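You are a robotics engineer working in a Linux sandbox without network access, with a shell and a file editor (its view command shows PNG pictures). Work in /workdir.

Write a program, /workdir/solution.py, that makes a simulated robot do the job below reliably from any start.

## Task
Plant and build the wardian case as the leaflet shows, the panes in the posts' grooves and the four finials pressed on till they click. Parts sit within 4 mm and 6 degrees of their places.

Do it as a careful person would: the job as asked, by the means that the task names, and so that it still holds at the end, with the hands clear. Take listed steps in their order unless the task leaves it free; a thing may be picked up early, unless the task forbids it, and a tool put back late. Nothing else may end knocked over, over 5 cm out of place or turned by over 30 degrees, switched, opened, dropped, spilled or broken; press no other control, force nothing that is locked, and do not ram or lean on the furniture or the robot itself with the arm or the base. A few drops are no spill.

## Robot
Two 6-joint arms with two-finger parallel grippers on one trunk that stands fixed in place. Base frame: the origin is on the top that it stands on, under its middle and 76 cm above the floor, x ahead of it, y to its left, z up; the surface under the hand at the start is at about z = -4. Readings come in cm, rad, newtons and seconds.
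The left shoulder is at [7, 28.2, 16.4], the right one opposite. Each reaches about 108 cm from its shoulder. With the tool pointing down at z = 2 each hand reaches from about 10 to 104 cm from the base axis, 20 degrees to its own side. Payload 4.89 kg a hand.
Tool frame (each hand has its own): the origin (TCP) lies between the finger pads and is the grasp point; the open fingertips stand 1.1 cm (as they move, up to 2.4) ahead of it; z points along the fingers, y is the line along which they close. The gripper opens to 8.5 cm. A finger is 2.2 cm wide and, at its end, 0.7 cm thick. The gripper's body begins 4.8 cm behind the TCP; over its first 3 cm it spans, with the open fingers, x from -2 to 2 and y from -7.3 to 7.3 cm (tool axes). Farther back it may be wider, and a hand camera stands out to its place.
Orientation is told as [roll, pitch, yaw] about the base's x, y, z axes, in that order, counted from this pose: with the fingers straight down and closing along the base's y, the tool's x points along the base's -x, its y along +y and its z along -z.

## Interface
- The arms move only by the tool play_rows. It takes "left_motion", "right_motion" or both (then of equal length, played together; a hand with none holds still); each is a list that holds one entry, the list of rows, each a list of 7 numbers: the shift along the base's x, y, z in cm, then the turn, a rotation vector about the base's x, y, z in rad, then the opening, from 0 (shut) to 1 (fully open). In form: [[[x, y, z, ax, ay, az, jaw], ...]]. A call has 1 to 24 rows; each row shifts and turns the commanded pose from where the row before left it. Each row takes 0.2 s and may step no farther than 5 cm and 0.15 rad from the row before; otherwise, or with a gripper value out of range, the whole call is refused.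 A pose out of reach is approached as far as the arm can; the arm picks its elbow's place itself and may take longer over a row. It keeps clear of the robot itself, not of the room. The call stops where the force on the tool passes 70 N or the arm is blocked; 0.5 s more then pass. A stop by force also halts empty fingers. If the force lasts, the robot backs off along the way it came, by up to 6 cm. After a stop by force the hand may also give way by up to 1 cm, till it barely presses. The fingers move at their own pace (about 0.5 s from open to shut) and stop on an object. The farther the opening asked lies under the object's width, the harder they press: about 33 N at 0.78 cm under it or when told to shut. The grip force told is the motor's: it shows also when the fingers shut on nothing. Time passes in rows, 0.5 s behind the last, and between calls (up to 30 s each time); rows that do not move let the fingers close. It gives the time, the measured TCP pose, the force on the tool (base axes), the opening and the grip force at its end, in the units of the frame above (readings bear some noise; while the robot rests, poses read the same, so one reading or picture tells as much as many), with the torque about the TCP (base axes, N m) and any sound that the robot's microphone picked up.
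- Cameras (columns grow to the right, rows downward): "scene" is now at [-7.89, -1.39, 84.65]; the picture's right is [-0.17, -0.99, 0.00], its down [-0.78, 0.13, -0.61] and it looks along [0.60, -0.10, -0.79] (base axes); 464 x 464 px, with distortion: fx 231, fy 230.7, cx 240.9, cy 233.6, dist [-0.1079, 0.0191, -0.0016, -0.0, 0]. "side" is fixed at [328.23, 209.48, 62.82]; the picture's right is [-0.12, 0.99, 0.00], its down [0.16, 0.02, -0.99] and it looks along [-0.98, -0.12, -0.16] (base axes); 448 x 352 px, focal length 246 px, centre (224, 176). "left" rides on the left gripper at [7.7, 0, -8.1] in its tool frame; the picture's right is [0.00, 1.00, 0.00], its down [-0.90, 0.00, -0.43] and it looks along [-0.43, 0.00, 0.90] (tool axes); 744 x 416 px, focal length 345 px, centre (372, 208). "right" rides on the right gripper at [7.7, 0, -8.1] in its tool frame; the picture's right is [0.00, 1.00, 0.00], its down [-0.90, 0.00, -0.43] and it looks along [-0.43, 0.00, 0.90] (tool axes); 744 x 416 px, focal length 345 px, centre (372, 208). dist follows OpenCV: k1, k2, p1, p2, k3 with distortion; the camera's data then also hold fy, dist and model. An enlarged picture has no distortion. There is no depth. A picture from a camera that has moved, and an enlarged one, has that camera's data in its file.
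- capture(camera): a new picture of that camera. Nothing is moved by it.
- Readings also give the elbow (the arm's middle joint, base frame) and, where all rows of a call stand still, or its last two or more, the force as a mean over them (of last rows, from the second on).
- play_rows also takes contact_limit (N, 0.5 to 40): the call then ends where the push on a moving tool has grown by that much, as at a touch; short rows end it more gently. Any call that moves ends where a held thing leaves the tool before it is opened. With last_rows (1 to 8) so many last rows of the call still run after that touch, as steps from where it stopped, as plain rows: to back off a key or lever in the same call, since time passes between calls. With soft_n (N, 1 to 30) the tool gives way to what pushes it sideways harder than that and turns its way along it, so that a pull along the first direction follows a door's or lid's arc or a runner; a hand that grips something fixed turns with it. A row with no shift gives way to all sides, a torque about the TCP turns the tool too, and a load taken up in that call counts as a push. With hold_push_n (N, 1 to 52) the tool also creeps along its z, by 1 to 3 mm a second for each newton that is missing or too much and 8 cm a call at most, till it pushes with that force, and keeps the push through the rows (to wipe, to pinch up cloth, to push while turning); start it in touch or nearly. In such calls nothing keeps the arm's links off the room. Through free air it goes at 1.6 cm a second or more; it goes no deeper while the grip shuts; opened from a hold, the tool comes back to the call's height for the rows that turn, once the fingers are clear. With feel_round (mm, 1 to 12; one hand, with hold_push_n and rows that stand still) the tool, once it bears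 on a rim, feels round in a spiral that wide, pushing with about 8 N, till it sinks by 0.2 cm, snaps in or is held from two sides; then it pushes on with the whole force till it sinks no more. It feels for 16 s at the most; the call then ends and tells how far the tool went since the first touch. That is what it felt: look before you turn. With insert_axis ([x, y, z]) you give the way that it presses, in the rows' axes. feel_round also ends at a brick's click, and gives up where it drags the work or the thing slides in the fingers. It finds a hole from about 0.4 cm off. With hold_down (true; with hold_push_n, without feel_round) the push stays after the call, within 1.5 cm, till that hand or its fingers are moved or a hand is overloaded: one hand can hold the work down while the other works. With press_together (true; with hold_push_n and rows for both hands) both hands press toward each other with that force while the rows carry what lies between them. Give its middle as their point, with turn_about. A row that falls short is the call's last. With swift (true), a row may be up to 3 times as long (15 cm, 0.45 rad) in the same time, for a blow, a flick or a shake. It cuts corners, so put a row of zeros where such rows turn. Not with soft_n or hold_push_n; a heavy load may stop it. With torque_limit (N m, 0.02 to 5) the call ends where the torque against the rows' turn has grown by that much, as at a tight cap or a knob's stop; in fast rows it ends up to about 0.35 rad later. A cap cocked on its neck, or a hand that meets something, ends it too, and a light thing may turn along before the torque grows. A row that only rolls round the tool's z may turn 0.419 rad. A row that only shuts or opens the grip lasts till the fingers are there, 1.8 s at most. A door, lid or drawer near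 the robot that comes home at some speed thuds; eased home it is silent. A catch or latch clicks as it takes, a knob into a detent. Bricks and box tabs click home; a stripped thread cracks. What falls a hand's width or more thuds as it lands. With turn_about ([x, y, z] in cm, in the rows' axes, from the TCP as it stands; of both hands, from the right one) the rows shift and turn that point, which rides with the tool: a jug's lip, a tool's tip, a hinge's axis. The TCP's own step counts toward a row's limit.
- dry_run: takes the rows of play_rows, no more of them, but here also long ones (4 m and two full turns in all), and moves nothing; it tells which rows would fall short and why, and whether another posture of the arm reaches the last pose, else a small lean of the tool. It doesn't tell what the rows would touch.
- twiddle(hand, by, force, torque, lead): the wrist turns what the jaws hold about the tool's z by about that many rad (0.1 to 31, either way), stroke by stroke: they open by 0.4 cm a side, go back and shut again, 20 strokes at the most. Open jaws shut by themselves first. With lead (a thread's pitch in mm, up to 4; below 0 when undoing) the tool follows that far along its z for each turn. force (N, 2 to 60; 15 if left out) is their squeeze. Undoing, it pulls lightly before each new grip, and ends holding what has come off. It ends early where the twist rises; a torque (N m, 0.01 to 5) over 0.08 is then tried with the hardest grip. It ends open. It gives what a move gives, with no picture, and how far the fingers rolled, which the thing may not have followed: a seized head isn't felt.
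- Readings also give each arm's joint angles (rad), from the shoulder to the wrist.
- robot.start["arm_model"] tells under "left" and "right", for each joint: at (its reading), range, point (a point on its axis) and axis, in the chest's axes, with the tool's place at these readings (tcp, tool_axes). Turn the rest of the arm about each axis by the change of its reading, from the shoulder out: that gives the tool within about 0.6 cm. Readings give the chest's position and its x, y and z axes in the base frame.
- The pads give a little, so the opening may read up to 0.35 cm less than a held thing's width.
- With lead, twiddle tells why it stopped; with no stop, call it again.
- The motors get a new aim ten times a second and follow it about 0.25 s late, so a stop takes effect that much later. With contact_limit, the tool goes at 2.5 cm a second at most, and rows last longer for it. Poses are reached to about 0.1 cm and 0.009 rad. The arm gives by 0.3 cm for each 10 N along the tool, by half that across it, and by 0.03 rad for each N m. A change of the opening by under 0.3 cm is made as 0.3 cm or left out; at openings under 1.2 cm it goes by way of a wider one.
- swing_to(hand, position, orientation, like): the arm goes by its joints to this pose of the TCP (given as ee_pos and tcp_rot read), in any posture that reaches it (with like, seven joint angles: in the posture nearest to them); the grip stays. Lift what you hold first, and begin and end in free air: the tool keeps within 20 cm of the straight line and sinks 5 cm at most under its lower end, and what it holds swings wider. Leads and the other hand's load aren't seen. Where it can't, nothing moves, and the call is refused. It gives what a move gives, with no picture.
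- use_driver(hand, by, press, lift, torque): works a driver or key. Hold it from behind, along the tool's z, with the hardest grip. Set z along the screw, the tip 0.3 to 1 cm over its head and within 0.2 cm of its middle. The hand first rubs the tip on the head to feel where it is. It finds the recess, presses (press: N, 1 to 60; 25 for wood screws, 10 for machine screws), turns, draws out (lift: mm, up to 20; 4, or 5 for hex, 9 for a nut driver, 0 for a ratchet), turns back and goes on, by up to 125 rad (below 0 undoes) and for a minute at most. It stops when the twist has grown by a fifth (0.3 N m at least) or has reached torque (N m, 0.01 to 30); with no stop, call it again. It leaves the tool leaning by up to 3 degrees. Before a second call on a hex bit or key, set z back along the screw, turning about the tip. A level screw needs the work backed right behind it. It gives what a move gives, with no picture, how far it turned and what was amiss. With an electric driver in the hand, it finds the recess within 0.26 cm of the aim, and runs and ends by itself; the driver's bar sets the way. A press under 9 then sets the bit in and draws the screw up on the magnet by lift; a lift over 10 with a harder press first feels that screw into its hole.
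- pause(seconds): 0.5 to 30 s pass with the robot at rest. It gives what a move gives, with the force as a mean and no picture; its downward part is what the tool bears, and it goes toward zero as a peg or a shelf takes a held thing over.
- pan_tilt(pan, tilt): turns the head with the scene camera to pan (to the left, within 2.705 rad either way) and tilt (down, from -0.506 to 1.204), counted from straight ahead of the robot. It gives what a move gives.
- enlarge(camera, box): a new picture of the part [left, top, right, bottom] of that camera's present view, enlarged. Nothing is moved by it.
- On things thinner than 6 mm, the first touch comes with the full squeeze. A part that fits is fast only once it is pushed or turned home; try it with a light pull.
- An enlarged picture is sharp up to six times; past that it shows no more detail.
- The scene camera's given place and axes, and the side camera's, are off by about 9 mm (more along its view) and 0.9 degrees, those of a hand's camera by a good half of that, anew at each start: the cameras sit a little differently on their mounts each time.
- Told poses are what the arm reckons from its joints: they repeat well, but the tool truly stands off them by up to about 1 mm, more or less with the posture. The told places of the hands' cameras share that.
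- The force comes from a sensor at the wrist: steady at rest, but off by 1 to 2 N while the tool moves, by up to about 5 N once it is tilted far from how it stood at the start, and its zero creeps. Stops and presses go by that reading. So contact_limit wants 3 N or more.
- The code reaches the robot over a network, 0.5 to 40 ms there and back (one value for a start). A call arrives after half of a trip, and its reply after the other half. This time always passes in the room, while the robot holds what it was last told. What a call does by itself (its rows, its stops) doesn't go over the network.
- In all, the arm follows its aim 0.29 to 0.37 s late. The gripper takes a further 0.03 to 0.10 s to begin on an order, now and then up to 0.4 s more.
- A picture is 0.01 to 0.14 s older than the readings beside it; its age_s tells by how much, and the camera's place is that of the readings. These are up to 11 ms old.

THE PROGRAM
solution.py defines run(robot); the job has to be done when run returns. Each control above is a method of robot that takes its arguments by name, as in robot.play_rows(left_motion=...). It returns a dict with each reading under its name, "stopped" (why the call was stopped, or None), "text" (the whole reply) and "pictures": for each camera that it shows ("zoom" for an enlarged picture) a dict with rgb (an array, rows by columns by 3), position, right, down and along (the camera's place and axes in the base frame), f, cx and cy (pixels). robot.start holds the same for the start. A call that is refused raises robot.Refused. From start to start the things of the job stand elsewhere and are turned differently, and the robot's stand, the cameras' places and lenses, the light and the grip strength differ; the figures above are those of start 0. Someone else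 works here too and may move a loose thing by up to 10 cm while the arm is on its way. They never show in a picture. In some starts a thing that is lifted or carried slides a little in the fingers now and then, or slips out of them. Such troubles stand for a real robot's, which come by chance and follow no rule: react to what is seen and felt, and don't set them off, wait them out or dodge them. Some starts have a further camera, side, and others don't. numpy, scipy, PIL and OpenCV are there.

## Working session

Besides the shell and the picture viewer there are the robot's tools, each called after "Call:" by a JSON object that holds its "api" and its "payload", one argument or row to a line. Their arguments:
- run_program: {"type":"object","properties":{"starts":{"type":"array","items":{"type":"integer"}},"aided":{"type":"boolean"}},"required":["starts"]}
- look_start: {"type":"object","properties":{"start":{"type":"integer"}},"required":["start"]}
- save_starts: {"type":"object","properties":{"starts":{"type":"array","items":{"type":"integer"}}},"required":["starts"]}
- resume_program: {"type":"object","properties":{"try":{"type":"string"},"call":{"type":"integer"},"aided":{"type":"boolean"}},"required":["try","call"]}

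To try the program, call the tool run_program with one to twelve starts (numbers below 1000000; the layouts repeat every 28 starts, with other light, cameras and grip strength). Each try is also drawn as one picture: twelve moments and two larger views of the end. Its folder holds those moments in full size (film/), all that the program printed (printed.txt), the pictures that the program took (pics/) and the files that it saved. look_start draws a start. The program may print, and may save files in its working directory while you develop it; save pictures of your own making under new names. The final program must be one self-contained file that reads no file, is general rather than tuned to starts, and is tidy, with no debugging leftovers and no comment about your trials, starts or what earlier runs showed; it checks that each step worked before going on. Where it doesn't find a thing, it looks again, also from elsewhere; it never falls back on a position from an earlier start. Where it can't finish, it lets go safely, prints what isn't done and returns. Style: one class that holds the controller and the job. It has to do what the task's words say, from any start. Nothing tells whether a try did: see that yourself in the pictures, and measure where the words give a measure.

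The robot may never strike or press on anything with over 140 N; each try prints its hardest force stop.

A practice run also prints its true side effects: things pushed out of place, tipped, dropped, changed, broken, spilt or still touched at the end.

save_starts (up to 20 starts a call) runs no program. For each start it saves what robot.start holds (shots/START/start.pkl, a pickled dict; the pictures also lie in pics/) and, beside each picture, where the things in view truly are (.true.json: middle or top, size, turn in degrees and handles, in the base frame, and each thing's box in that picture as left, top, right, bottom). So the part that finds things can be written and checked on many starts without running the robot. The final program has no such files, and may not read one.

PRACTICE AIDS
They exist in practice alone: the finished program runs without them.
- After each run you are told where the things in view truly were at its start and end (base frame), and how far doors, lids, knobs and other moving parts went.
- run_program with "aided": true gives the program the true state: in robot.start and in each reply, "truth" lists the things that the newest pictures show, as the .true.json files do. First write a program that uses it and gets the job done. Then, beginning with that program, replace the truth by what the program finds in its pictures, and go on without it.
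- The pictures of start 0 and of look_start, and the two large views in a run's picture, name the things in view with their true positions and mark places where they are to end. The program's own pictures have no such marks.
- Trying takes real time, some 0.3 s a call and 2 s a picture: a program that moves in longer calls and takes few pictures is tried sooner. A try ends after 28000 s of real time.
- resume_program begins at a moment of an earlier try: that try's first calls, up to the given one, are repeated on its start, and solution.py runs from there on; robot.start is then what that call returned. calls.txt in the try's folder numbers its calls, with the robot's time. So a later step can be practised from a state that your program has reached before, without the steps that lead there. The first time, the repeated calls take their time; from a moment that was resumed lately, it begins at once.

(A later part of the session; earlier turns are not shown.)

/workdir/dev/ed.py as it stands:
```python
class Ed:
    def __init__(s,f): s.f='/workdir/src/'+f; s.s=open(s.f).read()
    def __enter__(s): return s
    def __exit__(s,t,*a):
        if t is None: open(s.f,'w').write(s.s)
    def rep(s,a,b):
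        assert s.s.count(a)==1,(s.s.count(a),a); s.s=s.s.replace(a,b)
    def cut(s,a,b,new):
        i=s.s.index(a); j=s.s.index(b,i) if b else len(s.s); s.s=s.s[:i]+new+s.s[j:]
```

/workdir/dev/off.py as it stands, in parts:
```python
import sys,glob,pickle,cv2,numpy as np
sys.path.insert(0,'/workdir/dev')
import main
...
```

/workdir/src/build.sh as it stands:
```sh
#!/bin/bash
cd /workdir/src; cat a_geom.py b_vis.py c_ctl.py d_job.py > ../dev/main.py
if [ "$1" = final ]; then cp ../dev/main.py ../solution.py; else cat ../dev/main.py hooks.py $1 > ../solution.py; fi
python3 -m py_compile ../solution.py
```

```bash
cd /workdir/src; sed -n 341,700p c_ctl.py
```

```text
        step = step_between(self.tool(), goal)
        count = max(1, math.ceil(norm(step[:3]) / stride), math.ceil(norm(step[3:]) / 0.1))
        return self.play([step / count] * count, **options)

    def settle(self, goal, point=(0, 0, 2.4)):
        """Corrects the pose until a point of the tool frame is where the goal has it."""
        for _ in range(3):
            if norm(moved(self.tool(), point) - moved(goal, point)) < 0.05:
                break
            self.straight(goal)

    def lower(self, depth, limit, slow=1.0):
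        """Goes down until it touches, slowly over the first and the last stretch."""
        ends = min(depth / 2, slow)
        quick = math.ceil((depth - 2 * ends) / 0.35)
        drops = [ends / math.ceil(ends / 0.1)] * math.ceil(ends / 0.1)
        drops = drops + [(depth - 2 * ends) / max(quick, 1)] * quick + drops
        return self.play([(0, 0, -drop, 0, 0, 0) for drop in drops], contact_limit=limit)

    def joint_path(self, stations, side='left'):
        path = [stations[0]]
        for a, b in zip(stations, stations[1:]):
            way = step_between(self.forward(a, side)[0], self.forward(b, side)[0])
            count = math.ceil(max(np.abs(b - a).max() / 0.1, norm(way[:3]) / 3))
            path += list(np.linspace(a, b, count + 1)[1:])
        return path, [self.forward(joints, side)[0] for joints in path]

    def follow(self, poses, side='left'):
        """Follows a path of the arm's model, and makes up on the way for its offset at the start."""
        offset = step_between(self.tool(side), poses[0]) / max(len(poses) - 1, 1)
        steps = []
        for a, b in zip(poses, poses[1:]):
            step = step_between(a, b) + offset
            count = math.ceil(max(norm(step[:3]) / 4.5, norm(step[3:]) / 0.14, 1))
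            steps += [step / count] * count
        self.play(steps, side)

    def load(self, slid=0.0):
        """Points on the held part in the tool frame, also where it would be had it slid down."""
        points = moved(self.grasp, np.vstack([skin(b, 1.5) for b in self.held.shape.boxes]))
        return np.vstack([points, points - slid * self.tool()[2, :3]])

    def way_up(self, T, joints, level):
        """Joint angles on the way straight up from a pose to a level, drawn back where it is out of reach."""
        stations = [joints]
        for height in np.minimum(level - T[2, 3], (6, 99)) if T[2, 3] < level else ():
            over = (self.inverse(pose((-back, 0, height)) @ T) for back in (0, 4, 8, 14))
            stations += itertools.islice((q for q in over if q is not None), 1)
        return stations

    def travel(self, goal, least=-0.2, slid=0.0):
        """Goes to a pose by the lowest way on which the arm and its load keep clear of everything."""
        start, last = self.tool(), self.inverse(goal)
        if last is None:
            raise Trouble('a pose is out of reach')
        boxes, load = solids(self.obstacles()), self.load(slid) if self.held else None
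        opening = max(self.reply['left_grip_width'], self.opening)
        there = self.room(goal, last, opening, boxes, load=load)
        if there < least:
            raise Trouble('a pose is too tight')
        needed, ways = min(2.3, there, self.room(start, self.joints(), opening, boxes, load=load)) - 0.3, []
        for lift, swing in ((0, 0), (3, 0), (6, 0), (10, 0), (15, 0), (10, 0.4), (20, 0), (20, 0.4), (27, 0)):
            level = min(start[2, 3], goal[2, 3]) + lift
            up, down = self.way_up(start, self.joints(), level), self.way_up(goal, last, level)
            middle = max(up[-1], down[-1], key=lambda q: q[0]) - swing * np.eye(6)[0]      # round the right arm
            path, poses = self.joint_path([*up, middle, *down[::-1]])
            ways.append((min(self.room(T, q, opening, boxes, load=load) for q, T in zip(path, poses)), poses))
            if ways[-1][0] >= needed:
                break
        room, poses = max(ways, key=lambda way: way[0])
        if room < min(needed, 0.3):
            raise Trouble('there is no free way')
        self.follow(poses)
        if norm(step_between(self.tool(), goal) * (1, 1, 1, 10, 10, 10)) > 1.5:
            raise Trouble('the arm fell short of its pose')

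    def park_right_arm(self):
        """Folds the right arm low beside the board without drawing its elbow back."""
        now = self.arms['right'].at
        stations = [now, (now[0], 0.09, 2.1, 2.19, math.pi / 2, now[0]), (0, 0.09, 2.15, 2.24, math.pi / 2, 0),
                    (-0.03, 0.09, 2.3, 2.2, math.pi / 2, -1.4)]
        self.follow(self.joint_path(np.array(stations), 'right')[1], 'right')

    # ------------------------------------------------------------ looking

    @staticmethod
    def read_picture(picture):
        T = pose(picture['position'])
        T[:3, :3] = Rotation.from_matrix(np.c_[picture['right'], picture['down'], picture['along']]).as_matrix()
        return Record(rgb=picture['rgb'], pose=T, f=picture['f'],
                      centre=np.array([picture['cx'], picture['cy']]) - 0.5)

    def snap(self, camera, points, most=6.0):
        """A picture, enlarged as far as it still holds the points."""
        lens = self.lenses[camera]
        mount = self.tool() @ lens.pose if camera == 'left' else lens.pose
        pixels = project(Record(pose=mount @ self.mount_error[camera], f=lens.f, centre=lens.centre), points)
        size = np.array(lens.rgb.shape[1::-1])
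        low, high = np.clip(pixels.min(0), 0, size), np.clip(pixels.max(0), 0, size)
        half = size / 2 / np.clip((size / (high - low + 1)).min(), 1, most)
        middle = np.clip((low + high) / 2, half, size - half)
        reply = self.robot.enlarge(camera=camera, box=[int(round(v)) for v in (*(middle - half), *(middle + half))])
        self.sounds += str(reply.get('heard', ''))
        view = self.read_picture(reply['pictures']['zoom'])
        view.camera, view.told = camera, view.pose
        view.pose = view.told @ self.mount_error[camera]
        develop(view, self.board_colour[camera])
        view.balls = self.arm_balls(self.tool(), self.joints())
        view.hand = [(self.tool(), b) for b in hand_shape(round(self.reply['left_grip_width'], 1)).boxes]
        return view

    def aim(self, point, eye, angle=0.0):
        """Points the hand camera at a point from the offset eye, if it can; tells whether it did."""
        camera = pose_along(np.add(point, eye), -np.array(eye) / norm(eye), heading(angle))
        try:
            self.travel(camera @ inv(self.lenses['left'].pose), least=2.0)
        except Trouble:
            return False
        return True

    def match(self, views, part, guesses, reach, slack, frame=None):
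        others = self.obstacles(but=part, opaque=True)
        return fit(views, [solids(others + view.hand) for view in views], part.shape, guesses, reach, slack, frame)

    def views_of(self, shape, poses, margin, cameras=('left', 'scene')):
        points = np.vstack([moved(T, shape.corners) for T in poses])
        points = np.vstack([points + margin * way for way in (X, -X, Y, -Y)])
        return [self.snap(camera, points, 4.0 if camera == 'left' else 6.0) for camera in cameras]

    def find_kit(self):
        """Finds the plinth in the scene camera, or else from above, and confirms it from near by."""
        plinth = Record(shape=KINDS['plinth'])
        bench = corners(box((25, 100), 35, (-2, -2)))
        for camera, y in (('scene', 0), ('left', 0), ('left', 20), ('left', -15)):
            if camera == 'left':
                self.aim((60, y, -2), (0, 8, 50))
            for self.kit in spot_plinth(self.snap(camera, bench)):
                if not self.aim(self.kit[:3, 3], (0, 6, 30)):
                    continue
                view = self.views_of(plinth.shape, [self.kit], 4, ['left'])[0]
                found = fit([view], [solids(view.hand)], plinth.shape,
                            [pose(shift) @ self.kit for shift in itertools.product((-2, 0, 2), (-2, 0, 2), (0,))],
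                            (1.2, 1.2, 1, 0, 0, 0.12), (3, 3, 2, 0.01, 0.01, 0.2))
                if found.support > self.SEEN:
                    self.kit = levelled(found.pose)
                    self.parts = [new_part(name, self.kit @ pose(p)) for name in STORES for p in STORES[name]]
                    return
        raise Trouble('the plinth was not found')

    def calibrate(self):
        """Solves for the plinth's pose and both cameras' mounts from many views of the plinth's rims."""
        shape, lines = KINDS['plinth'], []

        def watch(camera, spread):
            view = self.views_of(shape, [self.kit], 2 + spread, [camera])[0]
            sight = self.kit[:3, 3] - view.pose[:3, 3]
            axes = pose_along(self.kit[:3, 3], sight / norm(sight), X)
            shifts = itertools.product((0, -1, 1), (0, -1, 1), (0, -2, 2)) if spread else [(0, 0, 0)]
            guesses = [pose(spread * axes[:3, :3] @ shift) @ self.kit for shift in shifts]
            found = fit([view], [solids(view.hand)], shape, guesses, (1.4, 1.4, 1.5 + spread / 2, 0, 0, 0.04),
                        (3, 3, 5, 0.01, 0.01, 0.03), axes)
            lines.extend(found.lines if found.support > 0.7 else [])
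            return found.support > 0.7

        def residuals(v):
            for line in lines:
                error = v[4:10] if line.view.camera == 'left' else v[10:]
                line.view.pose = line.view.told @ pose(error[:3], error[3:])
            miss = misses(lines, pose(v[:3], Z * v[3])[None])[0] * np.hstack([k.worth for k in lines])
            return np.r_[miss / 0.02, v[4:] / np.repeat((0.4, 0.008, 0.4, 0.008), 3)]

        for along, eye, angle in ((0, (0, 11, 24), 0), (-11, (0, 0, 27), 0), (11, (0, 0, 27), 0),
                                  (0, (11, 3, 24), -1.3), (0, (0, 0, 27), 1.57), (0, (-19, 0, 19), 1.57),
                                  (0, (-11, 0, 24), 1.57), (0, (-2, -11, 24), 3.0)):
            if self.aim(self.kit[:3, 3] + along * X, eye, angle):
                watch('left', 0)
        for aside in ((-10, 22, 0), (-20, 30, 0), (5, 32, 0)):
            self.aim(self.kit[:3, 3] + aside, (-15, 0, 32), 1.57)
            if watch('scene', 2.5):
                break
        if len(lines) < 6 or lines[-1].view.camera != 'scene':
            raise Trouble('the cameras could not be calibrated')
        first = np.r_[self.kit[:3, 3], math.atan2(self.kit[1, 0], self.kit[0, 0]), np.zeros(12)]
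        v = least_squares(residuals, first, loss='soft_l1', x_scale='jac').x
        self.kit = pose(v[:3], Z * v[3])
        self.mount_error = {'left': pose(v[4:7], v[7:10]), 'scene': pose(v[10:13], v[13:])}
        wood = moved(self.kit, skin(box((-16, 12), (-9, 9), (BOARD, BOARD)), 1.0))
        wood = wood[np.abs((wood - self.kit[:3, 3]) @ self.kit[:3, 0]) > 9.5]
        for camera in self.lenses:
            seen = np.vstack([sample(k.view.chroma, project(k.view, wood)[None])[0]
                              for k in lines if k.view.camera == camera])
            self.board_colour[camera][:2] = np.median(seen[seen[:, 2] >= np.median(seen[:, 2]), :2], 0)

    def levels(self, place):
        """The heights of the tops on which a thing near this place may rest."""
        x, y, _ = moved(inv(self.kit), place)
        found = []
        for top in TOPS[::-1]:
            inside = min(x - top[0, 0], top[1, 0] - x, y - top[0, 1], top[1, 1] - y)
            if inside > -2.0:
                found.append(self.kit[2, 3] + top[1, 2])
            if inside > 2.0:
                break
        return found

    def in_store(self, part):
        return upright(part.pose) and any(norm(moved(self.kit, place) - part.pose[:3, 3]) < 1.8
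                                          for place in STORES.get(part.name, ()))

    def lacking(self, name):
        return len(dict(STEPS)[name]) - sum(p.name == name for p in self.parts)

    def survey(self):
        """Looks over the board from above for the parts not yet seated; from elsewhere if some lack."""
        views, earlier = [], [p for p in self.parts if not p.seated and not self.in_store(p)]
        for shift in ((0, 0, 0), (13, -7, 0), (-7, 6, 0)):
            for x, y, eye in ((-29, 5, (0, 0, 36)), (-29, -14, (0, 12, 34)), (-3, -14, (0, 12, 34)),
                              (24, -10, (-14, 14, 30)), (24, 5, (-14, 14, 30)), (-3, 5, (0, 0, 36)),
                              (-3, 3, (-18, 14, 30))):
                point = moved(self.kit, np.add((x, y, BOARD), shift))
                if self.aim(point - 4 * Y, eye):
                    views.append(self.snap('left', point + corners(box(20, 13, 0))))
            self.parts = [p for p in self.parts if p.seated]
            self.find_parts(views, earlier)
            if not any(self.lacking(name) for name, _ in STEPS):
                return

    def find_parts(self, views, earlier):
        """Looks for parts in the racks, in the open seats, where they were last seen, and then by colour."""
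        def candidate(name, guesses, reach, slack=(3, 3, 0.1, 0.01, 0.01, 0.5), frame=None):
            part = new_part(name, guesses[0])
            middle = moved(guesses[0], part.shape.middle)
            off_centre = [np.abs(project(v, middle) / v.rgb.shape[1::-1] - 0.5).max() for v in views]
            near = [views[i] for i in np.argsort(off_centre)[:3] if off_centre[i] < 0.5]
            found = self.match(near, part, guesses, reach, slack, frame)
            part.pose, part.support = found.pose, found.support
            return part

        def has_room(part):
            return gaps(moved(part.pose, part.shape.middle)[None], solids(self.obstacles())).min() > 0.1

        def accept(candidates, least=self.SURE):
            for part in sorted(candidates, key=lambda p: -p.support):
                if part.support <= least:
                    doubtful.append(part)
                elif self.lacking(part.name) and has_room(part):
                    self.parts.append(part)

        doubtful = []
        for name in filter(self.lacking, STORES):
            reach, slack = (0.7, 0.7, 0, 0, 0, 0), (0.5, 0.5, 0.1, 0.05, 0.05, 0.02)
            if name == 'frame':      # it lies loose on its battens
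                reach, slack = (2.5, 2.5, 0, 0, 0, 0.2), (3, 3, 0.1, 0.02, 0.02, 0.3)
            elif name == 'post':      # it may lean in its socket
                reach, slack = (0.3, 0.3, 0, 0.2, 0.2, 0), (0.4, 0.4, 0.1, 0.15, 0.15, 0.02)
            accept([candidate(name, [T], reach, slack, T) for T in (self.kit @ pose(p) for p in STORES[name])])
        name = self.step()
        if name and self.lacking(name):
            accept([candidate(name, [seat], (0.3, 0.3, 0.6, 0, 0, 0), (0.3, 0.3, 0.5, 0.05, 0.05, 0.02))
                    for seat in self.open_seats(name)])
        accept([candidate(p.name, [p.pose], (0.5, 0.5, 0, 0, 0, 0.1)) for p in earlier
                if min(abs(lowest(p.shape, p.pose) - z) for z in self.levels(p.pose[:3, 3])) < 0.3])
        for name, colour, height, spread in SIGNS:
            shape, tried, candidates = KINDS[name], [], []
            reach = (spread, spread, 0, 0, 0, 0.35 if shape.radius else 0.14)
            explained = [moved(p.pose, corners(b + np.array([[-0.3], [0.3]])))
                         for p in self.parts for b in p.shape.boxes]
            for view in views if self.lacking(name) else ():
                for pixel in blobs(view, colour, explained, 0.6 * (view.f / 36) ** 2):
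                    place = on_level(view, pixel, self.kit[2, 3] + BOARD + 1)
                    if all(norm(place - other) > 1.0 for other in tried):
                        tried.append(place)
                        options = [candidate(name, resting_poses(shape, view, pixel, height, level), reach)
                                   for level in self.levels(place)]
                        candidates += sorted(filter(has_room, options), key=lambda p: -p.support)[:1]
            accept(candidates)
        accept(list(doubtful), self.SEEN)

    def locate(self, part):
        """Measures a resting part from near by; tells by how much it is off from where it was thought."""
        shape, guesses = part.shape, [part.pose]
        middle = moved(part.pose, shape.middle)
        floor = lowest(shape, part.pose)
        if not upright(part.pose):
            guesses = [pose(middle, Z * angle) @ pose(-middle) @ part.pose for angle in around(10)]
            guesses.append(pose((*middle[:2], floor)))
        if shape.spins == 24:
            guesses += [raised(T, z - floor) for z in self.levels(middle) if abs(z - floor) > 0.6 for T in guesses]
        reach, slack = (1.2, 1.2, 0, 0, 0, 0.35 if shape.radius else 0.15), (2, 2, 0.05, 0.003, 0.003, 0.3)
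        if upright(part.pose) and shape.spins == 24:
            reach = (1.2, 1.2, 0, 0, 0, 0)
        elif part.name == 'post' and self.in_store(part):
            reach, slack = (0.3, 0.3, 0, 0.1, 0.1, 0), (0.2, 0.2, 0.05, 0.05, 0.05, 0.03)
        elif 'pane' in part.name:
            reach, slack = (0, 0.3, 0, 0.05, 0, 0.02), (0.03, 0.2, 0.03, 0.02, 0.003, 0.02)
        views = self.views_of(shape, [part.pose], 2.0, ['left'])
        found = self.match(views, part, guesses, reach, slack, levelled(part.pose) if len(guesses) == 1 else None)
        if found.support < self.SEEN:
            if self.out_of_sight(part, self.tool(), solids(self.obstacles(but=part))):
                return 0.0
            found = self.match(views, part, [part.pose], (0.5, 0.5, 0.3, 0.2, 0.2, 0.1),      # it may lean
                               (0.5, 0.5, 0.3, 0.15, 0.15, 0.1))
            if found.support < self.SEEN + self.BETTER:
                raise Trouble(f'the {part.name} is not where it was')
        before, part.pose = part.pose, found.pose
        if upright(part.pose):      # the fingers will set it straight about the place where they grip
            grip = 0.65 * shape.corners[:, 2].max() * Z
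            part.pose = levelled(part.pose @ pose(grip)) @ pose(-grip)
        return norm(moved(part.pose, shape.corners) - moved(before, shape.corners), axis=1).max()

    def verify(self, part, guesses, reach, slack, frame):
        """The part's pose: the first guess, unless another pose fits new pictures clearly better."""
        views = self.views_of(part.shape, guesses[:3], 1.0)
        still = self.match(views, part, guesses[:1], np.zeros(6), (0.04, 0.04, 0.04, 0.005, 0.005, 0.008))
        free = self.match(views, part, guesses, reach, slack, frame)
        if max(still.support, free.support) < self.SEEN - 0.05:
            raise Trouble(f'the {part.name} does not show where it should be')
        needed = still.support + (0 if part.name in ('frame', 'finial', 'roof') else self.BETTER)
        return free.pose if free.support > needed else guesses[0]

    def measure_held(self):
        """Measures how the part lies in the fingers, in which it may have slid down or turned."""
        part, tool = self.held, self.tool()
        expected = tool @ self.grasp
        closing = tool[:3, 1]
        pads = pose_along(moved(tool, 1.5 * Z), Z, np.cross(closing, Z))
        across, twist = (0.005, 0.001) if part.name == 'post' or 'pane' in part.name else (0.05, 0.08)
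        sag, pivot = 0.08 if part.name == 'frame' else across / 5, 0.28 if part.name == 'finial' else 0.15
        part.pose = self.verify(part, [raised(expected, -slid) for slid in (0, 1, 2, 3, 4)],
                                (0.3, across, 0.6, sag, pivot, twist), (0.2, across, 1, sag, pivot / 2, twist), pads)
        self.grasp = inv(tool) @ part.pose
```

```bash
cd /workdir/src; cat d_job.py
```

```text
    # ------------------------------------------------------------ handling

    def take(self, part, goals):
        """Grips a part in a way that suits the goals, looking again on the way to it."""
        for _ in range(4):
            plan = self.plan(part, goals)
            if not plan:
                raise Trouble(f'there is no room to take the {part.name}')
            grasp, self.opening, self.taken_at = inv(plan.tool) @ part.pose, plan.opening, plan.tool
            self.travel(raised(plan.tool, self.HOVER))
            if self.locate(part) > 0.7:
                continue
            tool = part.pose @ inv(grasp)
            self.straight(raised(tool, self.HOVER - 0.5))
            touched = self.straight(raised(tool, 1.0), 0.5, contact_limit=4)
            if not touched:
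                self.settle(raised(tool, 1.0))
                touched = self.lower(1.0, 4) and self.tool()[2, 3] > tool[2, 3] + 0.3
            if touched or self.locate(part) > 0.5:
                self.straight(raised(self.tool(), self.HOVER))
                continue
            if not 0.85 * part.shape.width - 0.1 < self.set_jaws(0.0) < 1.15 * plan.width + 0.1:
                self.set_jaws(plan.opening)
                raise Trouble(f'the fingers missed the {part.name}')
            self.held, self.grasp, self.taken_at, self.home = part, inv(tool) @ part.pose, tool, part.pose
            return
        raise Trouble(f'the {part.name} could not be reached')

    def release(self):
        part, self.held = self.held, None
        self.set_jaws(self.reply['left_grip_width'] + 1.3)
        self.straight(raised(self.tool(), 1.0), 0.5)
        self.straight(raised(self.tool(), self.HOVER - 1.0))
        return part

    def pick_up(self, part, goals):
        """Takes and lifts a part; one from the table's rim is carried in over the board as it rises."""
        self.take(part, goals)
        tool, place, boxes = self.tool(), moved(inv(self.kit), part.pose[:3, 3]), solids(self.obstacles())
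        inward = self.kit[:3, :3] @ np.clip(np.clip(place, (-35, -18, -9), (35, 6, 9)) - place, -5, 5)
        self.straight(raised(tool, 2.0), 0.5)
        for share in (1.0, 0.5, 0.0):
            way = [pose(k * share * inward) @ raised(tool, 2.0 + k * (self.HOVER - 2.0)) for k in (0.3, 0.6, 1.0)]
            if not share or all(self.inverse(T) is not None and self.room(
                    T, self.inverse(T), part.shape.width, boxes, load=self.load()) > 0.6 for T in way):
                break
        self.straight(way[-1], 0.7)

    def show_held(self, seat):
        """Holds the part well over its seat, turned so that the scene camera sees much of it."""
        shape, lens, ways = self.held.shape, self.lenses['scene'], []
        others, boxes, load = self.obstacles(opaque=True), solids(self.obstacles()), self.load(self.SLIDE)
        for angle, height in itertools.product((0, 0.7, -0.7, 1.4, -1.4), np.arange(shape.entry + 4, 23, 2.0)):
            T = raised(pose(seat[:3, 3], Z * angle) @ pose(-seat[:3, 3]) @ seat, height)
            tool = T @ inv(self.grasp)
            joints = self.inverse(tool)
            room = -1 if joints is None else self.room(tool, joints, shape.width, boxes, load=load)
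            if room > 0.3:
                view = Record(**vars(lens), balls=self.arm_balls(tool, joints))
                hand = [(tool, b) for b in hand_shape(round(shape.width, 1)).boxes]
                shown = 5 + len(outline(view, shape, T, solids(others + hand), 0.2).points)
                face_on = 0.4 + abs(tool[:3, 1] @ lens.pose[:3, 2])
                handy = 1 - 0.05 * np.abs(joints - self.joints()).max() - 0.02 * height
                ways.append((shown * face_on * handy * ramp(room, 0.3, 1.5), tool))
        if not ways:
            raise Trouble(f'there is no room over the seat of the {self.held.name}')
        self.travel(max(ways, key=lambda way: way[0])[1], slid=self.SLIDE)

    def feel_in(self, seat):
        """Lowers the held part until it touches; where it catches at the seat's mouth, tries round about."""
        entry, limit = self.held.shape.entry, 3 if 'pane' in self.held.name else 5
        mouth, tool = min(1.2, entry - 0.4), raised(seat, entry + 0.5) @ inv(self.grasp)
        self.travel(raised(tool, 3.0))
        if self.straight(tool, 0.3, contact_limit=4):
            return True
        for aside in SPIRAL:
            self.settle(pose(aside) @ tool, self.grasp[:3, 3])
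            if not self.lower(0.5 + mouth, limit):
                return self.lower(entry - mouth + 0.4, 6)
            sunk = tool[2, 3] - self.tool()[2, 3]
            if not 0.15 < sunk < 0.5 + 0.7 * mouth:
                break
            self.straight(raised(self.tool(), sunk), 0.3)
        return True

    def put(self, goals):
        """Lowers the held part into one of the goals, feels it seat, lets go, and looks how it sits."""
        part, boxes = self.held, solids(self.obstacles())

        def choose_seat():
            with self.allowing(-0.3):
                plan = self.plan_put(part, self.grasp, part.shape.width, goals, boxes)
            if not plan:
                raise Trouble(f'there is no room to set the {part.name} down')
            return plan.seat

        for _ in range(5):
            seat = choose_seat()
            self.show_held(seat)
            self.measure_held()
            if not self.plan_put(part, self.grasp, part.shape.width, [seat], boxes, spin=False):
                seat = choose_seat()
            touched = self.feel_in(seat)
            if 'pane' not in part.name and not (touched and abs(off_seat(self.tool() @ self.grasp, seat)[1]) < 0.25):
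                self.measure_held()
            beside, over, _ = off_seat(self.tool() @ self.grasp, seat)
            if beside < 0.45 and over < max(0.35, 0.45 * part.shape.entry):
                self.release().pose = seat
                if 'pane' in part.name:      # from the grasp it shows only edge on
                    self.aim(moved(seat, part.shape.middle), (-11, 11, 22), 0.8)
                part.pose = self.verify(part, [seat], (0.4, 0.4, 0.5, 0.08, 0.08, 0.03),
                                        (0.1, 0.1, 0.2, 0.02, 0.02, 0.02), seat)
                return
            self.straight(raised(self.tool(), part.shape.entry + 3.5 - over), 0.7)
        raise Trouble(f'the {part.name} does not go into its seat')

    def lay_down(self, goals):
        """Lays the held part on its side at one of the goals."""
        plan = self.plan_put(self.held, self.grasp, self.reply['left_grip_width'], goals, solids(self.obstacles()))
        if not plan:
            raise Trouble(f'there is no room to lay the {self.held.name} down')
        self.travel(raised(plan.seat @ inv(self.grasp), self.HOVER), slid=self.SLIDE)
        self.lower(self.HOVER + 0.4, 4)
        self.release().pose = plan.seat

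    def free_places(self, part, standing):
        """Poses for the part on the open end of the board, the roomiest places first."""
        boxes = solids(self.obstacles(but=part)[len(TOPS) - 1:])
        grid = moved(self.kit, np.array(list(itertools.product(range(-34, -13, 2), range(-16, 7, 2), [BOARD]))))
        worth = np.minimum(gaps(grid + Z, boxes).min(0), 8) - 0.04 * norm(grid - part.pose[:3, 3], axis=1)
        places = []
        for place in grid[np.argsort(-worth)]:
            if all(norm(place - other) > 5 for other in places):
                places.append(place)
        if standing:
            return [pose(place) for place in places[:3]]
        return [lying(part.shape, place, a) for place in places[:2] for a in around(8)]

    def set_aside(self, part):
        """Moves a part to an open place from which it can be brought to its seat; tells whether it did."""
        seats = self.open_seats(part.name)
        for standing in (True, False):
            if (upright(part.pose) or part.name in POTS) if standing else not upright(part.pose):
                goals = (T for T in self.free_places(part, standing) if self.plan(new_part(part.name, T), seats))
                goals = list(itertools.islice(goals, 3))
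                if goals and self.plan(part, goals):
                    self.pick_up(part, goals)
                    (self.put if standing else self.lay_down)(goals)
                    return True
        return False

    def clear_way_to(self, part):
        """Sets aside the part itself, or else a loose neighbour that hems it in; tells whether it did."""
        def gap(other):
            return norm(other.pose[:3, 3] - part.pose[:3, 3])

        near = [p for p in self.parts if gap(p) < 11 and not p.seated and (p is part or not p.moved_aside)
                and (p.name not in STORES or not upright(p.pose))]
        for tight, other in itertools.product((self.TIGHT, -0.05, -0.2), sorted(near, key=gap)):
            with self.allowing(tight):
                if self.set_aside(other):
                    other.moved_aside = True
                    return True
        return False

    # ------------------------------------------------------------ the job

    def open_seats(self, name):
        """The seats for parts of this kind that are still empty."""
        seats = [self.kit @ T for T in dict(STEPS)[name]]
        frames = [p.pose for p in self.parts if p.name == 'frame' and p.seated]
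        if frames and name in ('finial', 'roof'):      # these go where the frame has come to sit
            seats = [raised(levelled(frames[0]), self.kit[2, 3] - frames[0][2, 3]) @ T for T in dict(STEPS)[name]]
        return [T for T in seats if not any(p.seated and p.name == name and norm(p.pose[:3, 3] - T[:3, 3]) < 2
                                            for p in self.parts)]

    def step(self):
        """The first kind of part that is not yet all in place."""
        return next((name for name, _ in STEPS if self.open_seats(name)), None)

    def make_room(self):
        """Moves away a finial that the built case would shut in; tells whether it did."""
        staying = [p for p in self.parts if p.name in ('finial', 'roof') and not p.seated]
        case = (self.kit, box(7.6, 5.6, (0, 9.3)))
        for part in [p for p in staying if p.name == 'finial']:
            boxes = solids(self.obstacles([p for p in staying if p is not part]) + [case])
            later = self.plan(part, boxes=boxes)
            if not (later and later.worth > -0.3) and self.clear_way_to(part):
                return True
        return False

    def sight_pins(self, seats):
        """The finials' seats, each moved to where its post's pin is seen from above."""
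        self.aim(self.kit[:3, 3] + (0, -3, 10), (0, 5, 22))
        found = []
        for seat in seats:
            pin = new_part('pin', raised(seat, -0.1))
            views, boxes = self.views_of(pin.shape, [pin.pose], 2.0, ['left']), self.obstacles(opaque=True)
            others = solids([(T, b) for T, b in boxes if norm(moved(T, b.mean(0)) - seat[:3, 3]) > 5] + views[0].hand)
            seen = fit(views, [others], pin.shape, [pin.pose], (0.3, 0.3, 0, 0, 0, 0), (0.3, 0.3, *[0.002] * 4))
            found.append(raised(seen.pose, 0.1) if seen.support > self.SEEN else seat)
        return found

    def click_home(self, part):
        """Presses with the shut fingers on the tip of a finial that sits on its pin, until it clicks."""
        over = pose(part.pose[:3, 3] + (0, 0.2, 3.3 + fingertip(0)), Y * math.pi)
        self.opening = 0.0
        self.travel(raised(over, 3.0))
        self.settle(raised(over, 3.0))
        self.straight(over, 0.5, contact_limit=4)
        for force in (22, 30, 38):
            if 'snap' not in self.sounds:
                self.play([(0, 0, -0.12, 0, 0, 0)] * 24, contact_limit=force)
        self.straight(raised(self.tool(), self.HOVER), 1.0)
        if 'snap' not in self.sounds:
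            raise Trouble('a finial did not click')
        self.sounds = ''

    def seat_one(self, name):
        """Brings one part of this kind a stage nearer to being fixed in its seat, if one is left."""
        seats = self.open_seats(name)
        if not seats:
            return False
        loose = sorted((p for p in self.parts if p.name == name and not p.seated), key=lambda p: p.pose[0, 3])
        if not loose:
            raise Trouble(f'no {name} was found')
        for part in loose:
            if any(in_seat(part, seat) for seat in seats):
                if name == 'finial':
                    self.click_home(part)
                part.seated = True
                return True
        for part in loose:
            if self.plan(part, seats):
                seats = self.sight_pins(seats) if name == 'finial' else seats
                self.pick_up(part, seats)
                self.put(seats)
                return True
        if not any(self.clear_way_to(part) for part in loose):
            raise Trouble(f'there is no room to take the {name}')
        return True

    def back_off(self):
        """Sets whatever is still held down where it came from, and rises clear."""
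        if self.held and self.reply['left_grip_width'] > 0.5 * self.held.shape.width:
            for tool in (self.home @ inv(self.grasp), self.taken_at):
                with contextlib.suppress(Trouble):
                    self.travel(raised(tool, self.HOVER), slid=self.SLIDE)
                    break
            self.lower(25, 4, 0.1)
        self.held = None
        self.set_jaws(self.reply['left_grip_width'] + 1.3)
        self.straight(raised(self.tool(), self.HOVER))

    def persist(self, action):
        """Repeats an action while it finds work; after a trouble the board is looked over anew."""
        troubles = 0
        for _ in range(40):
            try:
                if not action():
                    return
            except Trouble as trouble:
                troubles += 1
                if troubles > 6:
                    raise
                print('looking again:', trouble)
                self.back_off()
                self.unlucky += [] if self.taken_at is None else [self.taken_at]
                self.survey()
        raise Trouble('the work makes no headway')

    def build(self):
        self.park_right_arm()
        self.find_kit()
        self.calibrate()
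        self.survey()
        for name, _ in STEPS:
            if name in (POTS[0], 'post', 'long pane'):
                self.persist(self.make_room)
            self.persist(functools.partial(self.seat_one, name))

    def run(self):
        try:
            self.build()
        except (Trouble, self.robot.Refused) as trouble:
            seated = [part.name for part in self.parts if part.seated]
            undone = ', '.join(name for name, seats in STEPS if seated.count(name) < len(seats))
            print(f'stopped: {trouble}; not done: {undone}')
            with contextlib.suppress(Trouble, self.robot.Refused):
                self.back_off()
        else:
            print('the case is planted and built')


def run(robot):
    CaseBuilder(robot).run()
```

View /tmp/leaf0.png

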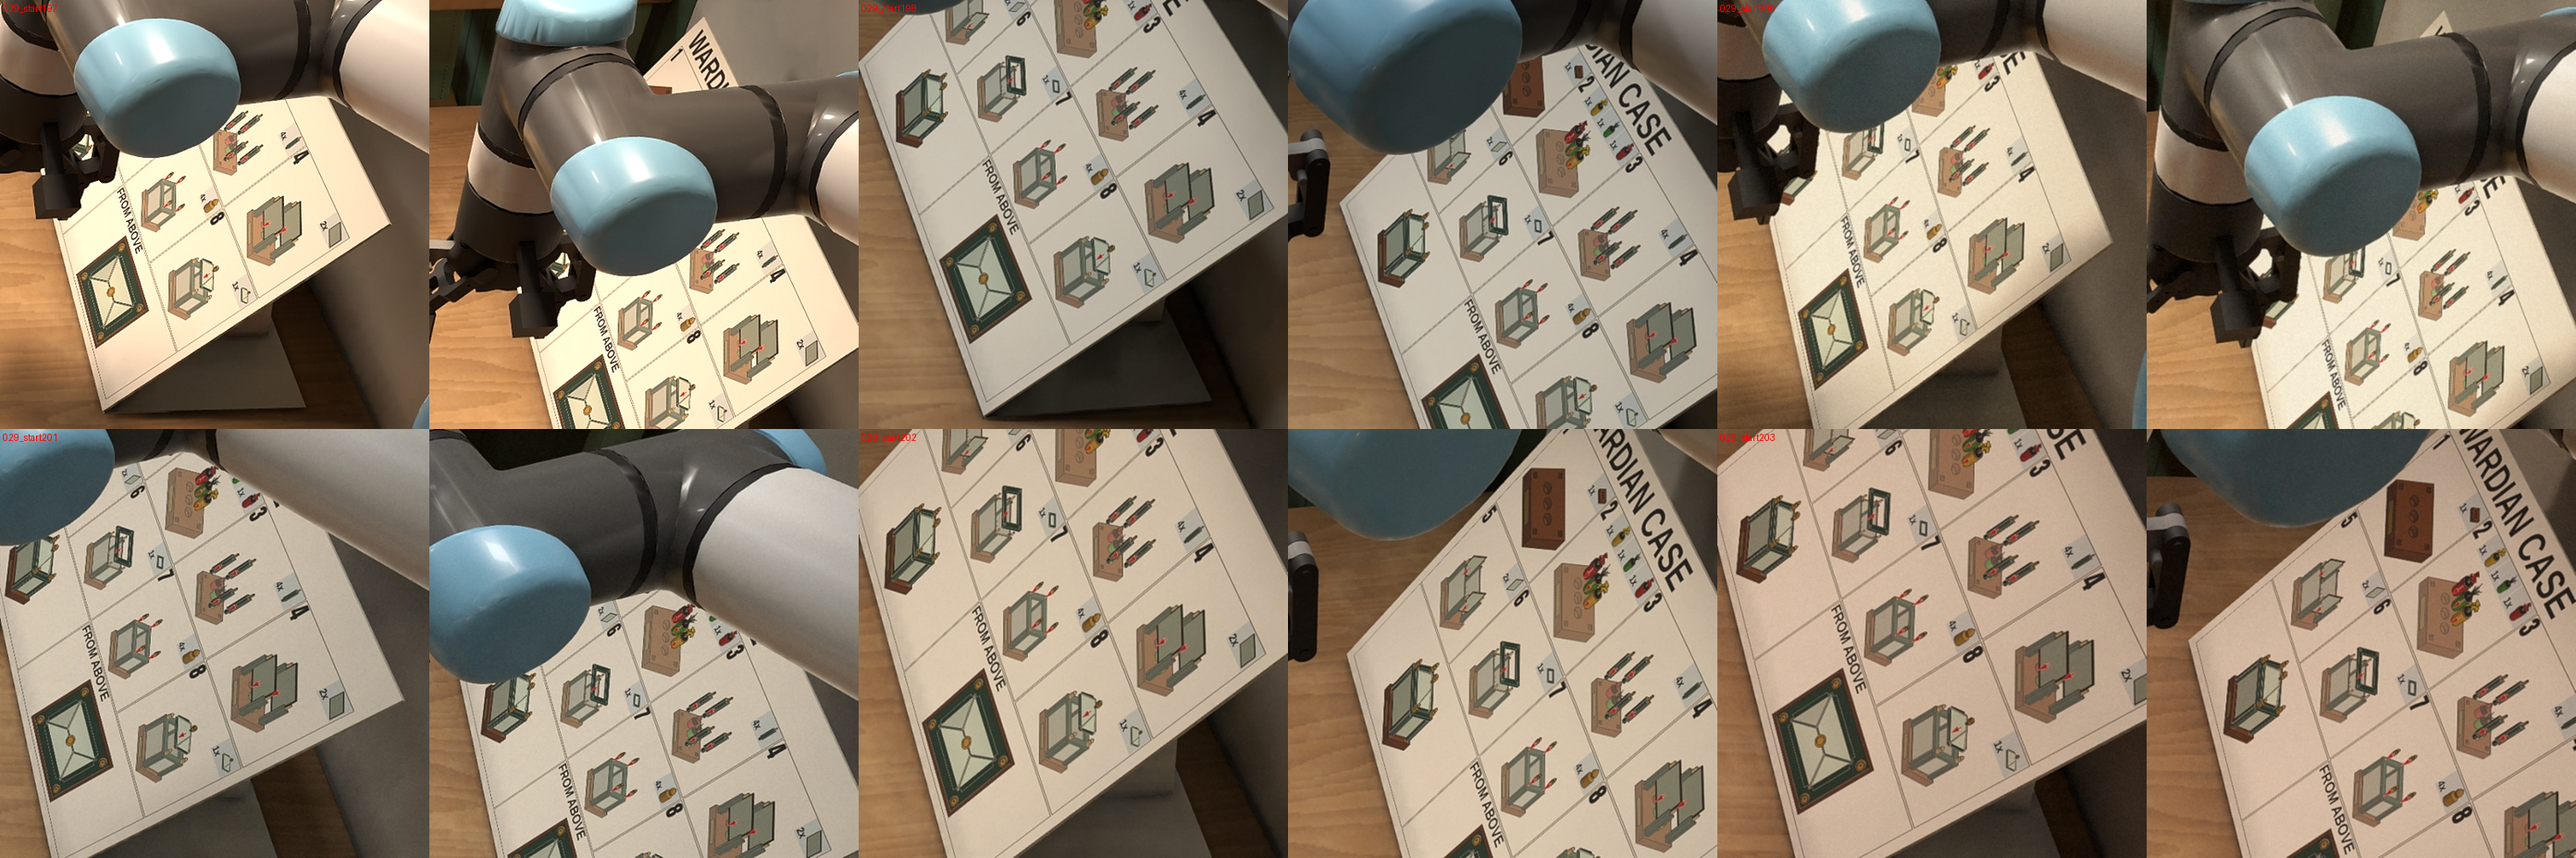

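View /tmp/leaf1.png

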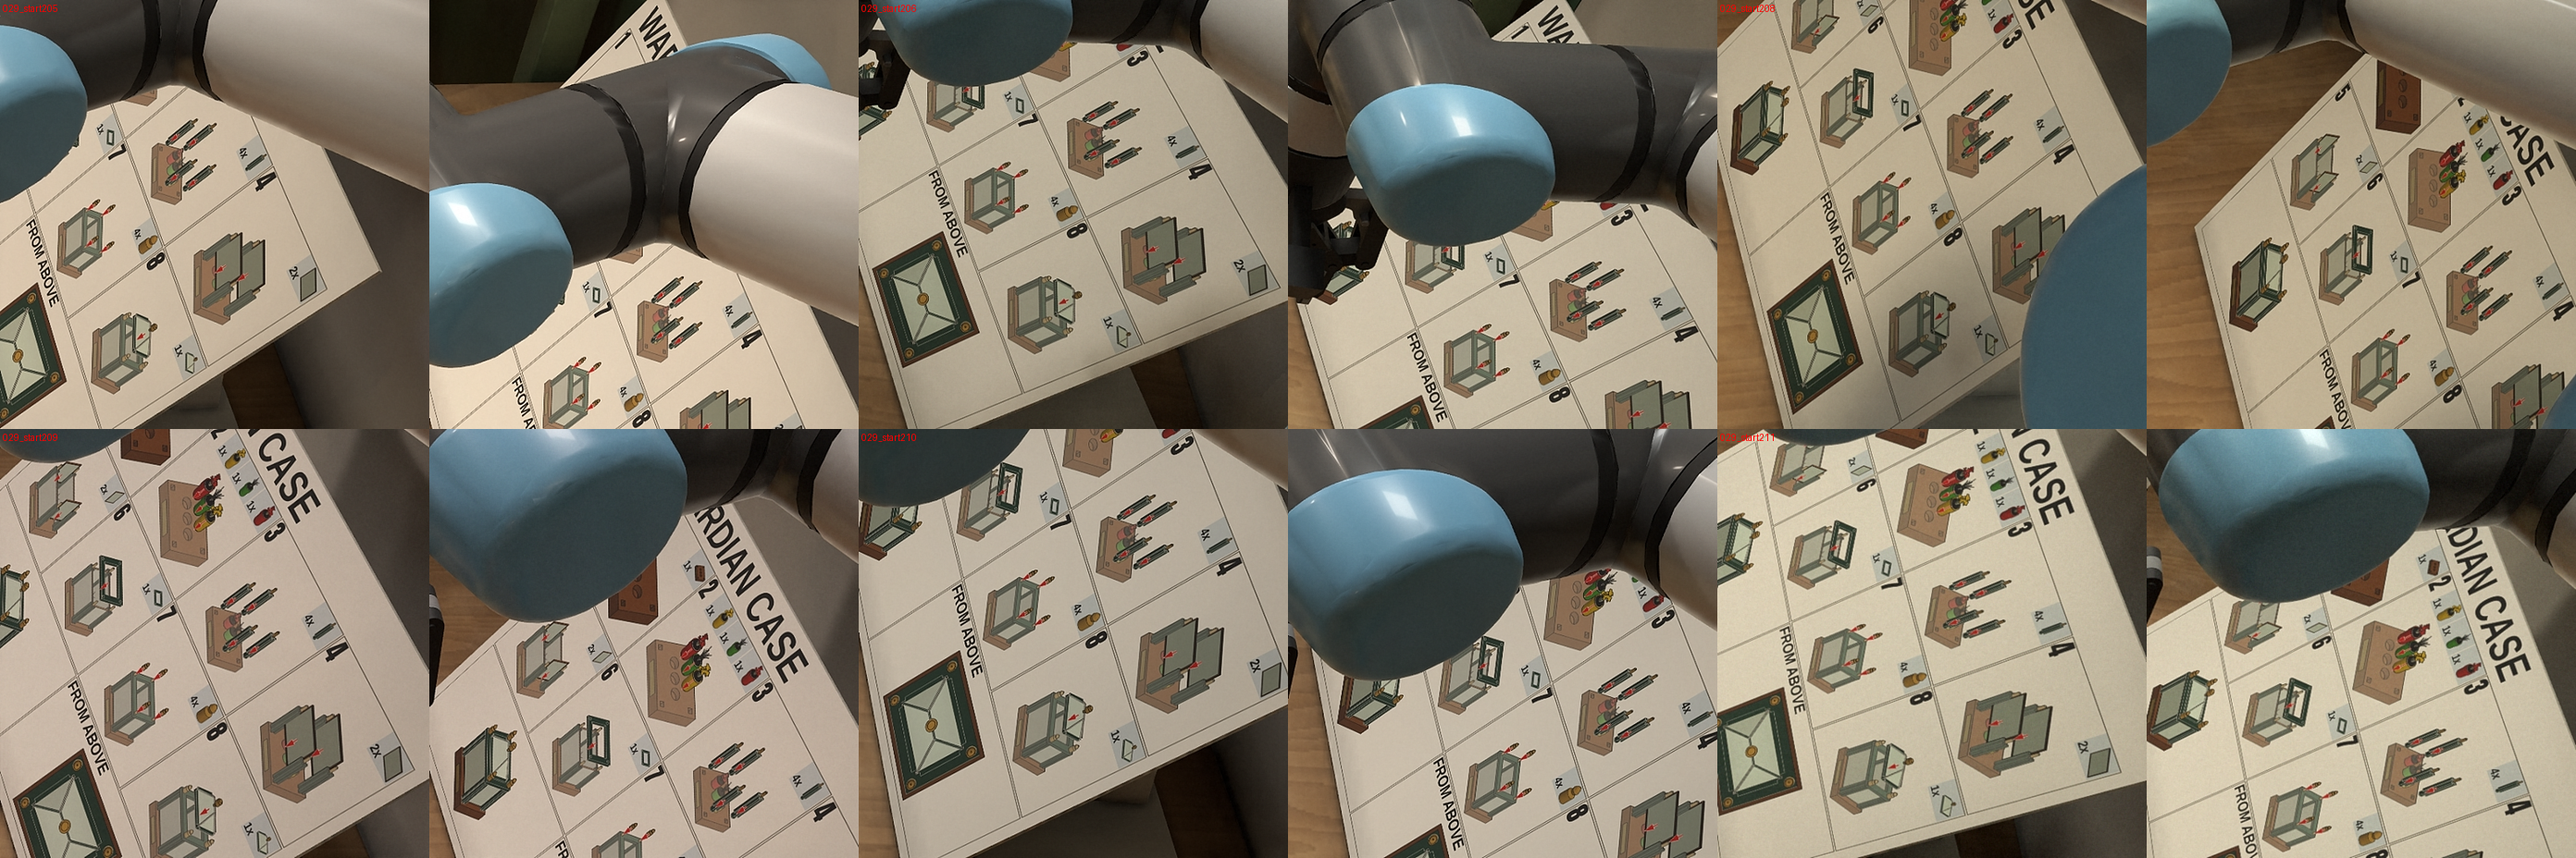

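```bash
cd /workdir/dev; cat > /tmp/e19.py <<'E'
import sys
sys.path.insert(0,'/workdir/dev')
from ed import Ed
with Ed('c_ctl.py') as e:
    e.rep('''        """Points the hand camera at a point from the offset eye, if it can; tells whether it did."""
''','''        """Points the hand camera at a point from the offset eye, if it can; tells whether it did.

        angle: the heading toward which the picture's right side turns.
        """
''')
E
python3 /tmp/e19.py; cd /workdir/src; ./build.sh final; cd ..; awk 'length>120{print FILENAME": "FNR": "length}' solution.py; python3 -m pyflakes solution.py 2>&1 | head; python3 -m pycodestyle --max-line-length=120 solution.py 2>&1 | head; grep -n -i -E "truth|open\(|pickle|start [0-9]|run 0|trial|debug|TODO" solution.py; wc solution.py
python3 - <<'E'
import ast,re
src=open('/workdir/solution.py').read()
t=ast.parse(src)
names=[n.name for n in ast.walk(t) if isinstance(n,(ast.FunctionDef,ast.ClassDef))]
for n in names:
    c=len(re.findall(r'\b'+n+r'\b',src))
    if c<2: print('unused?',n)
for n in set(re.findall(r'self\.(\w+) *=',src))|set(re.findall(r'^ *([A-Z_]{3,}) *=',src,re.M)):
    if len(re.findall(r'\b'+n+r'\b',src))<2: print('unused attr?',n)
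for m in ['contextlib','functools','itertools','math','Record','cv2','block_diag','least_squares','Rotation']:
    print(m,len(re.findall(r'\b'+m+r'\b',src)),end='; ')
E
```

```text
python3.13: No module named pyflakes
python3.13: No module named pycodestyle
 1432  9607 76525 solution.py
unused? __init__
contextlib 4; functools 3; itertools 13; math 52; Record 16; cv2 18; block_diag 2; least_squares 2; Rotation 6; 
```

```bash
cd /workdir; cp solution.py dev/final_v1.py; md5sum solution.py
```

```text
933c4511d31d05f06558787195aabcaf  solution.py
```

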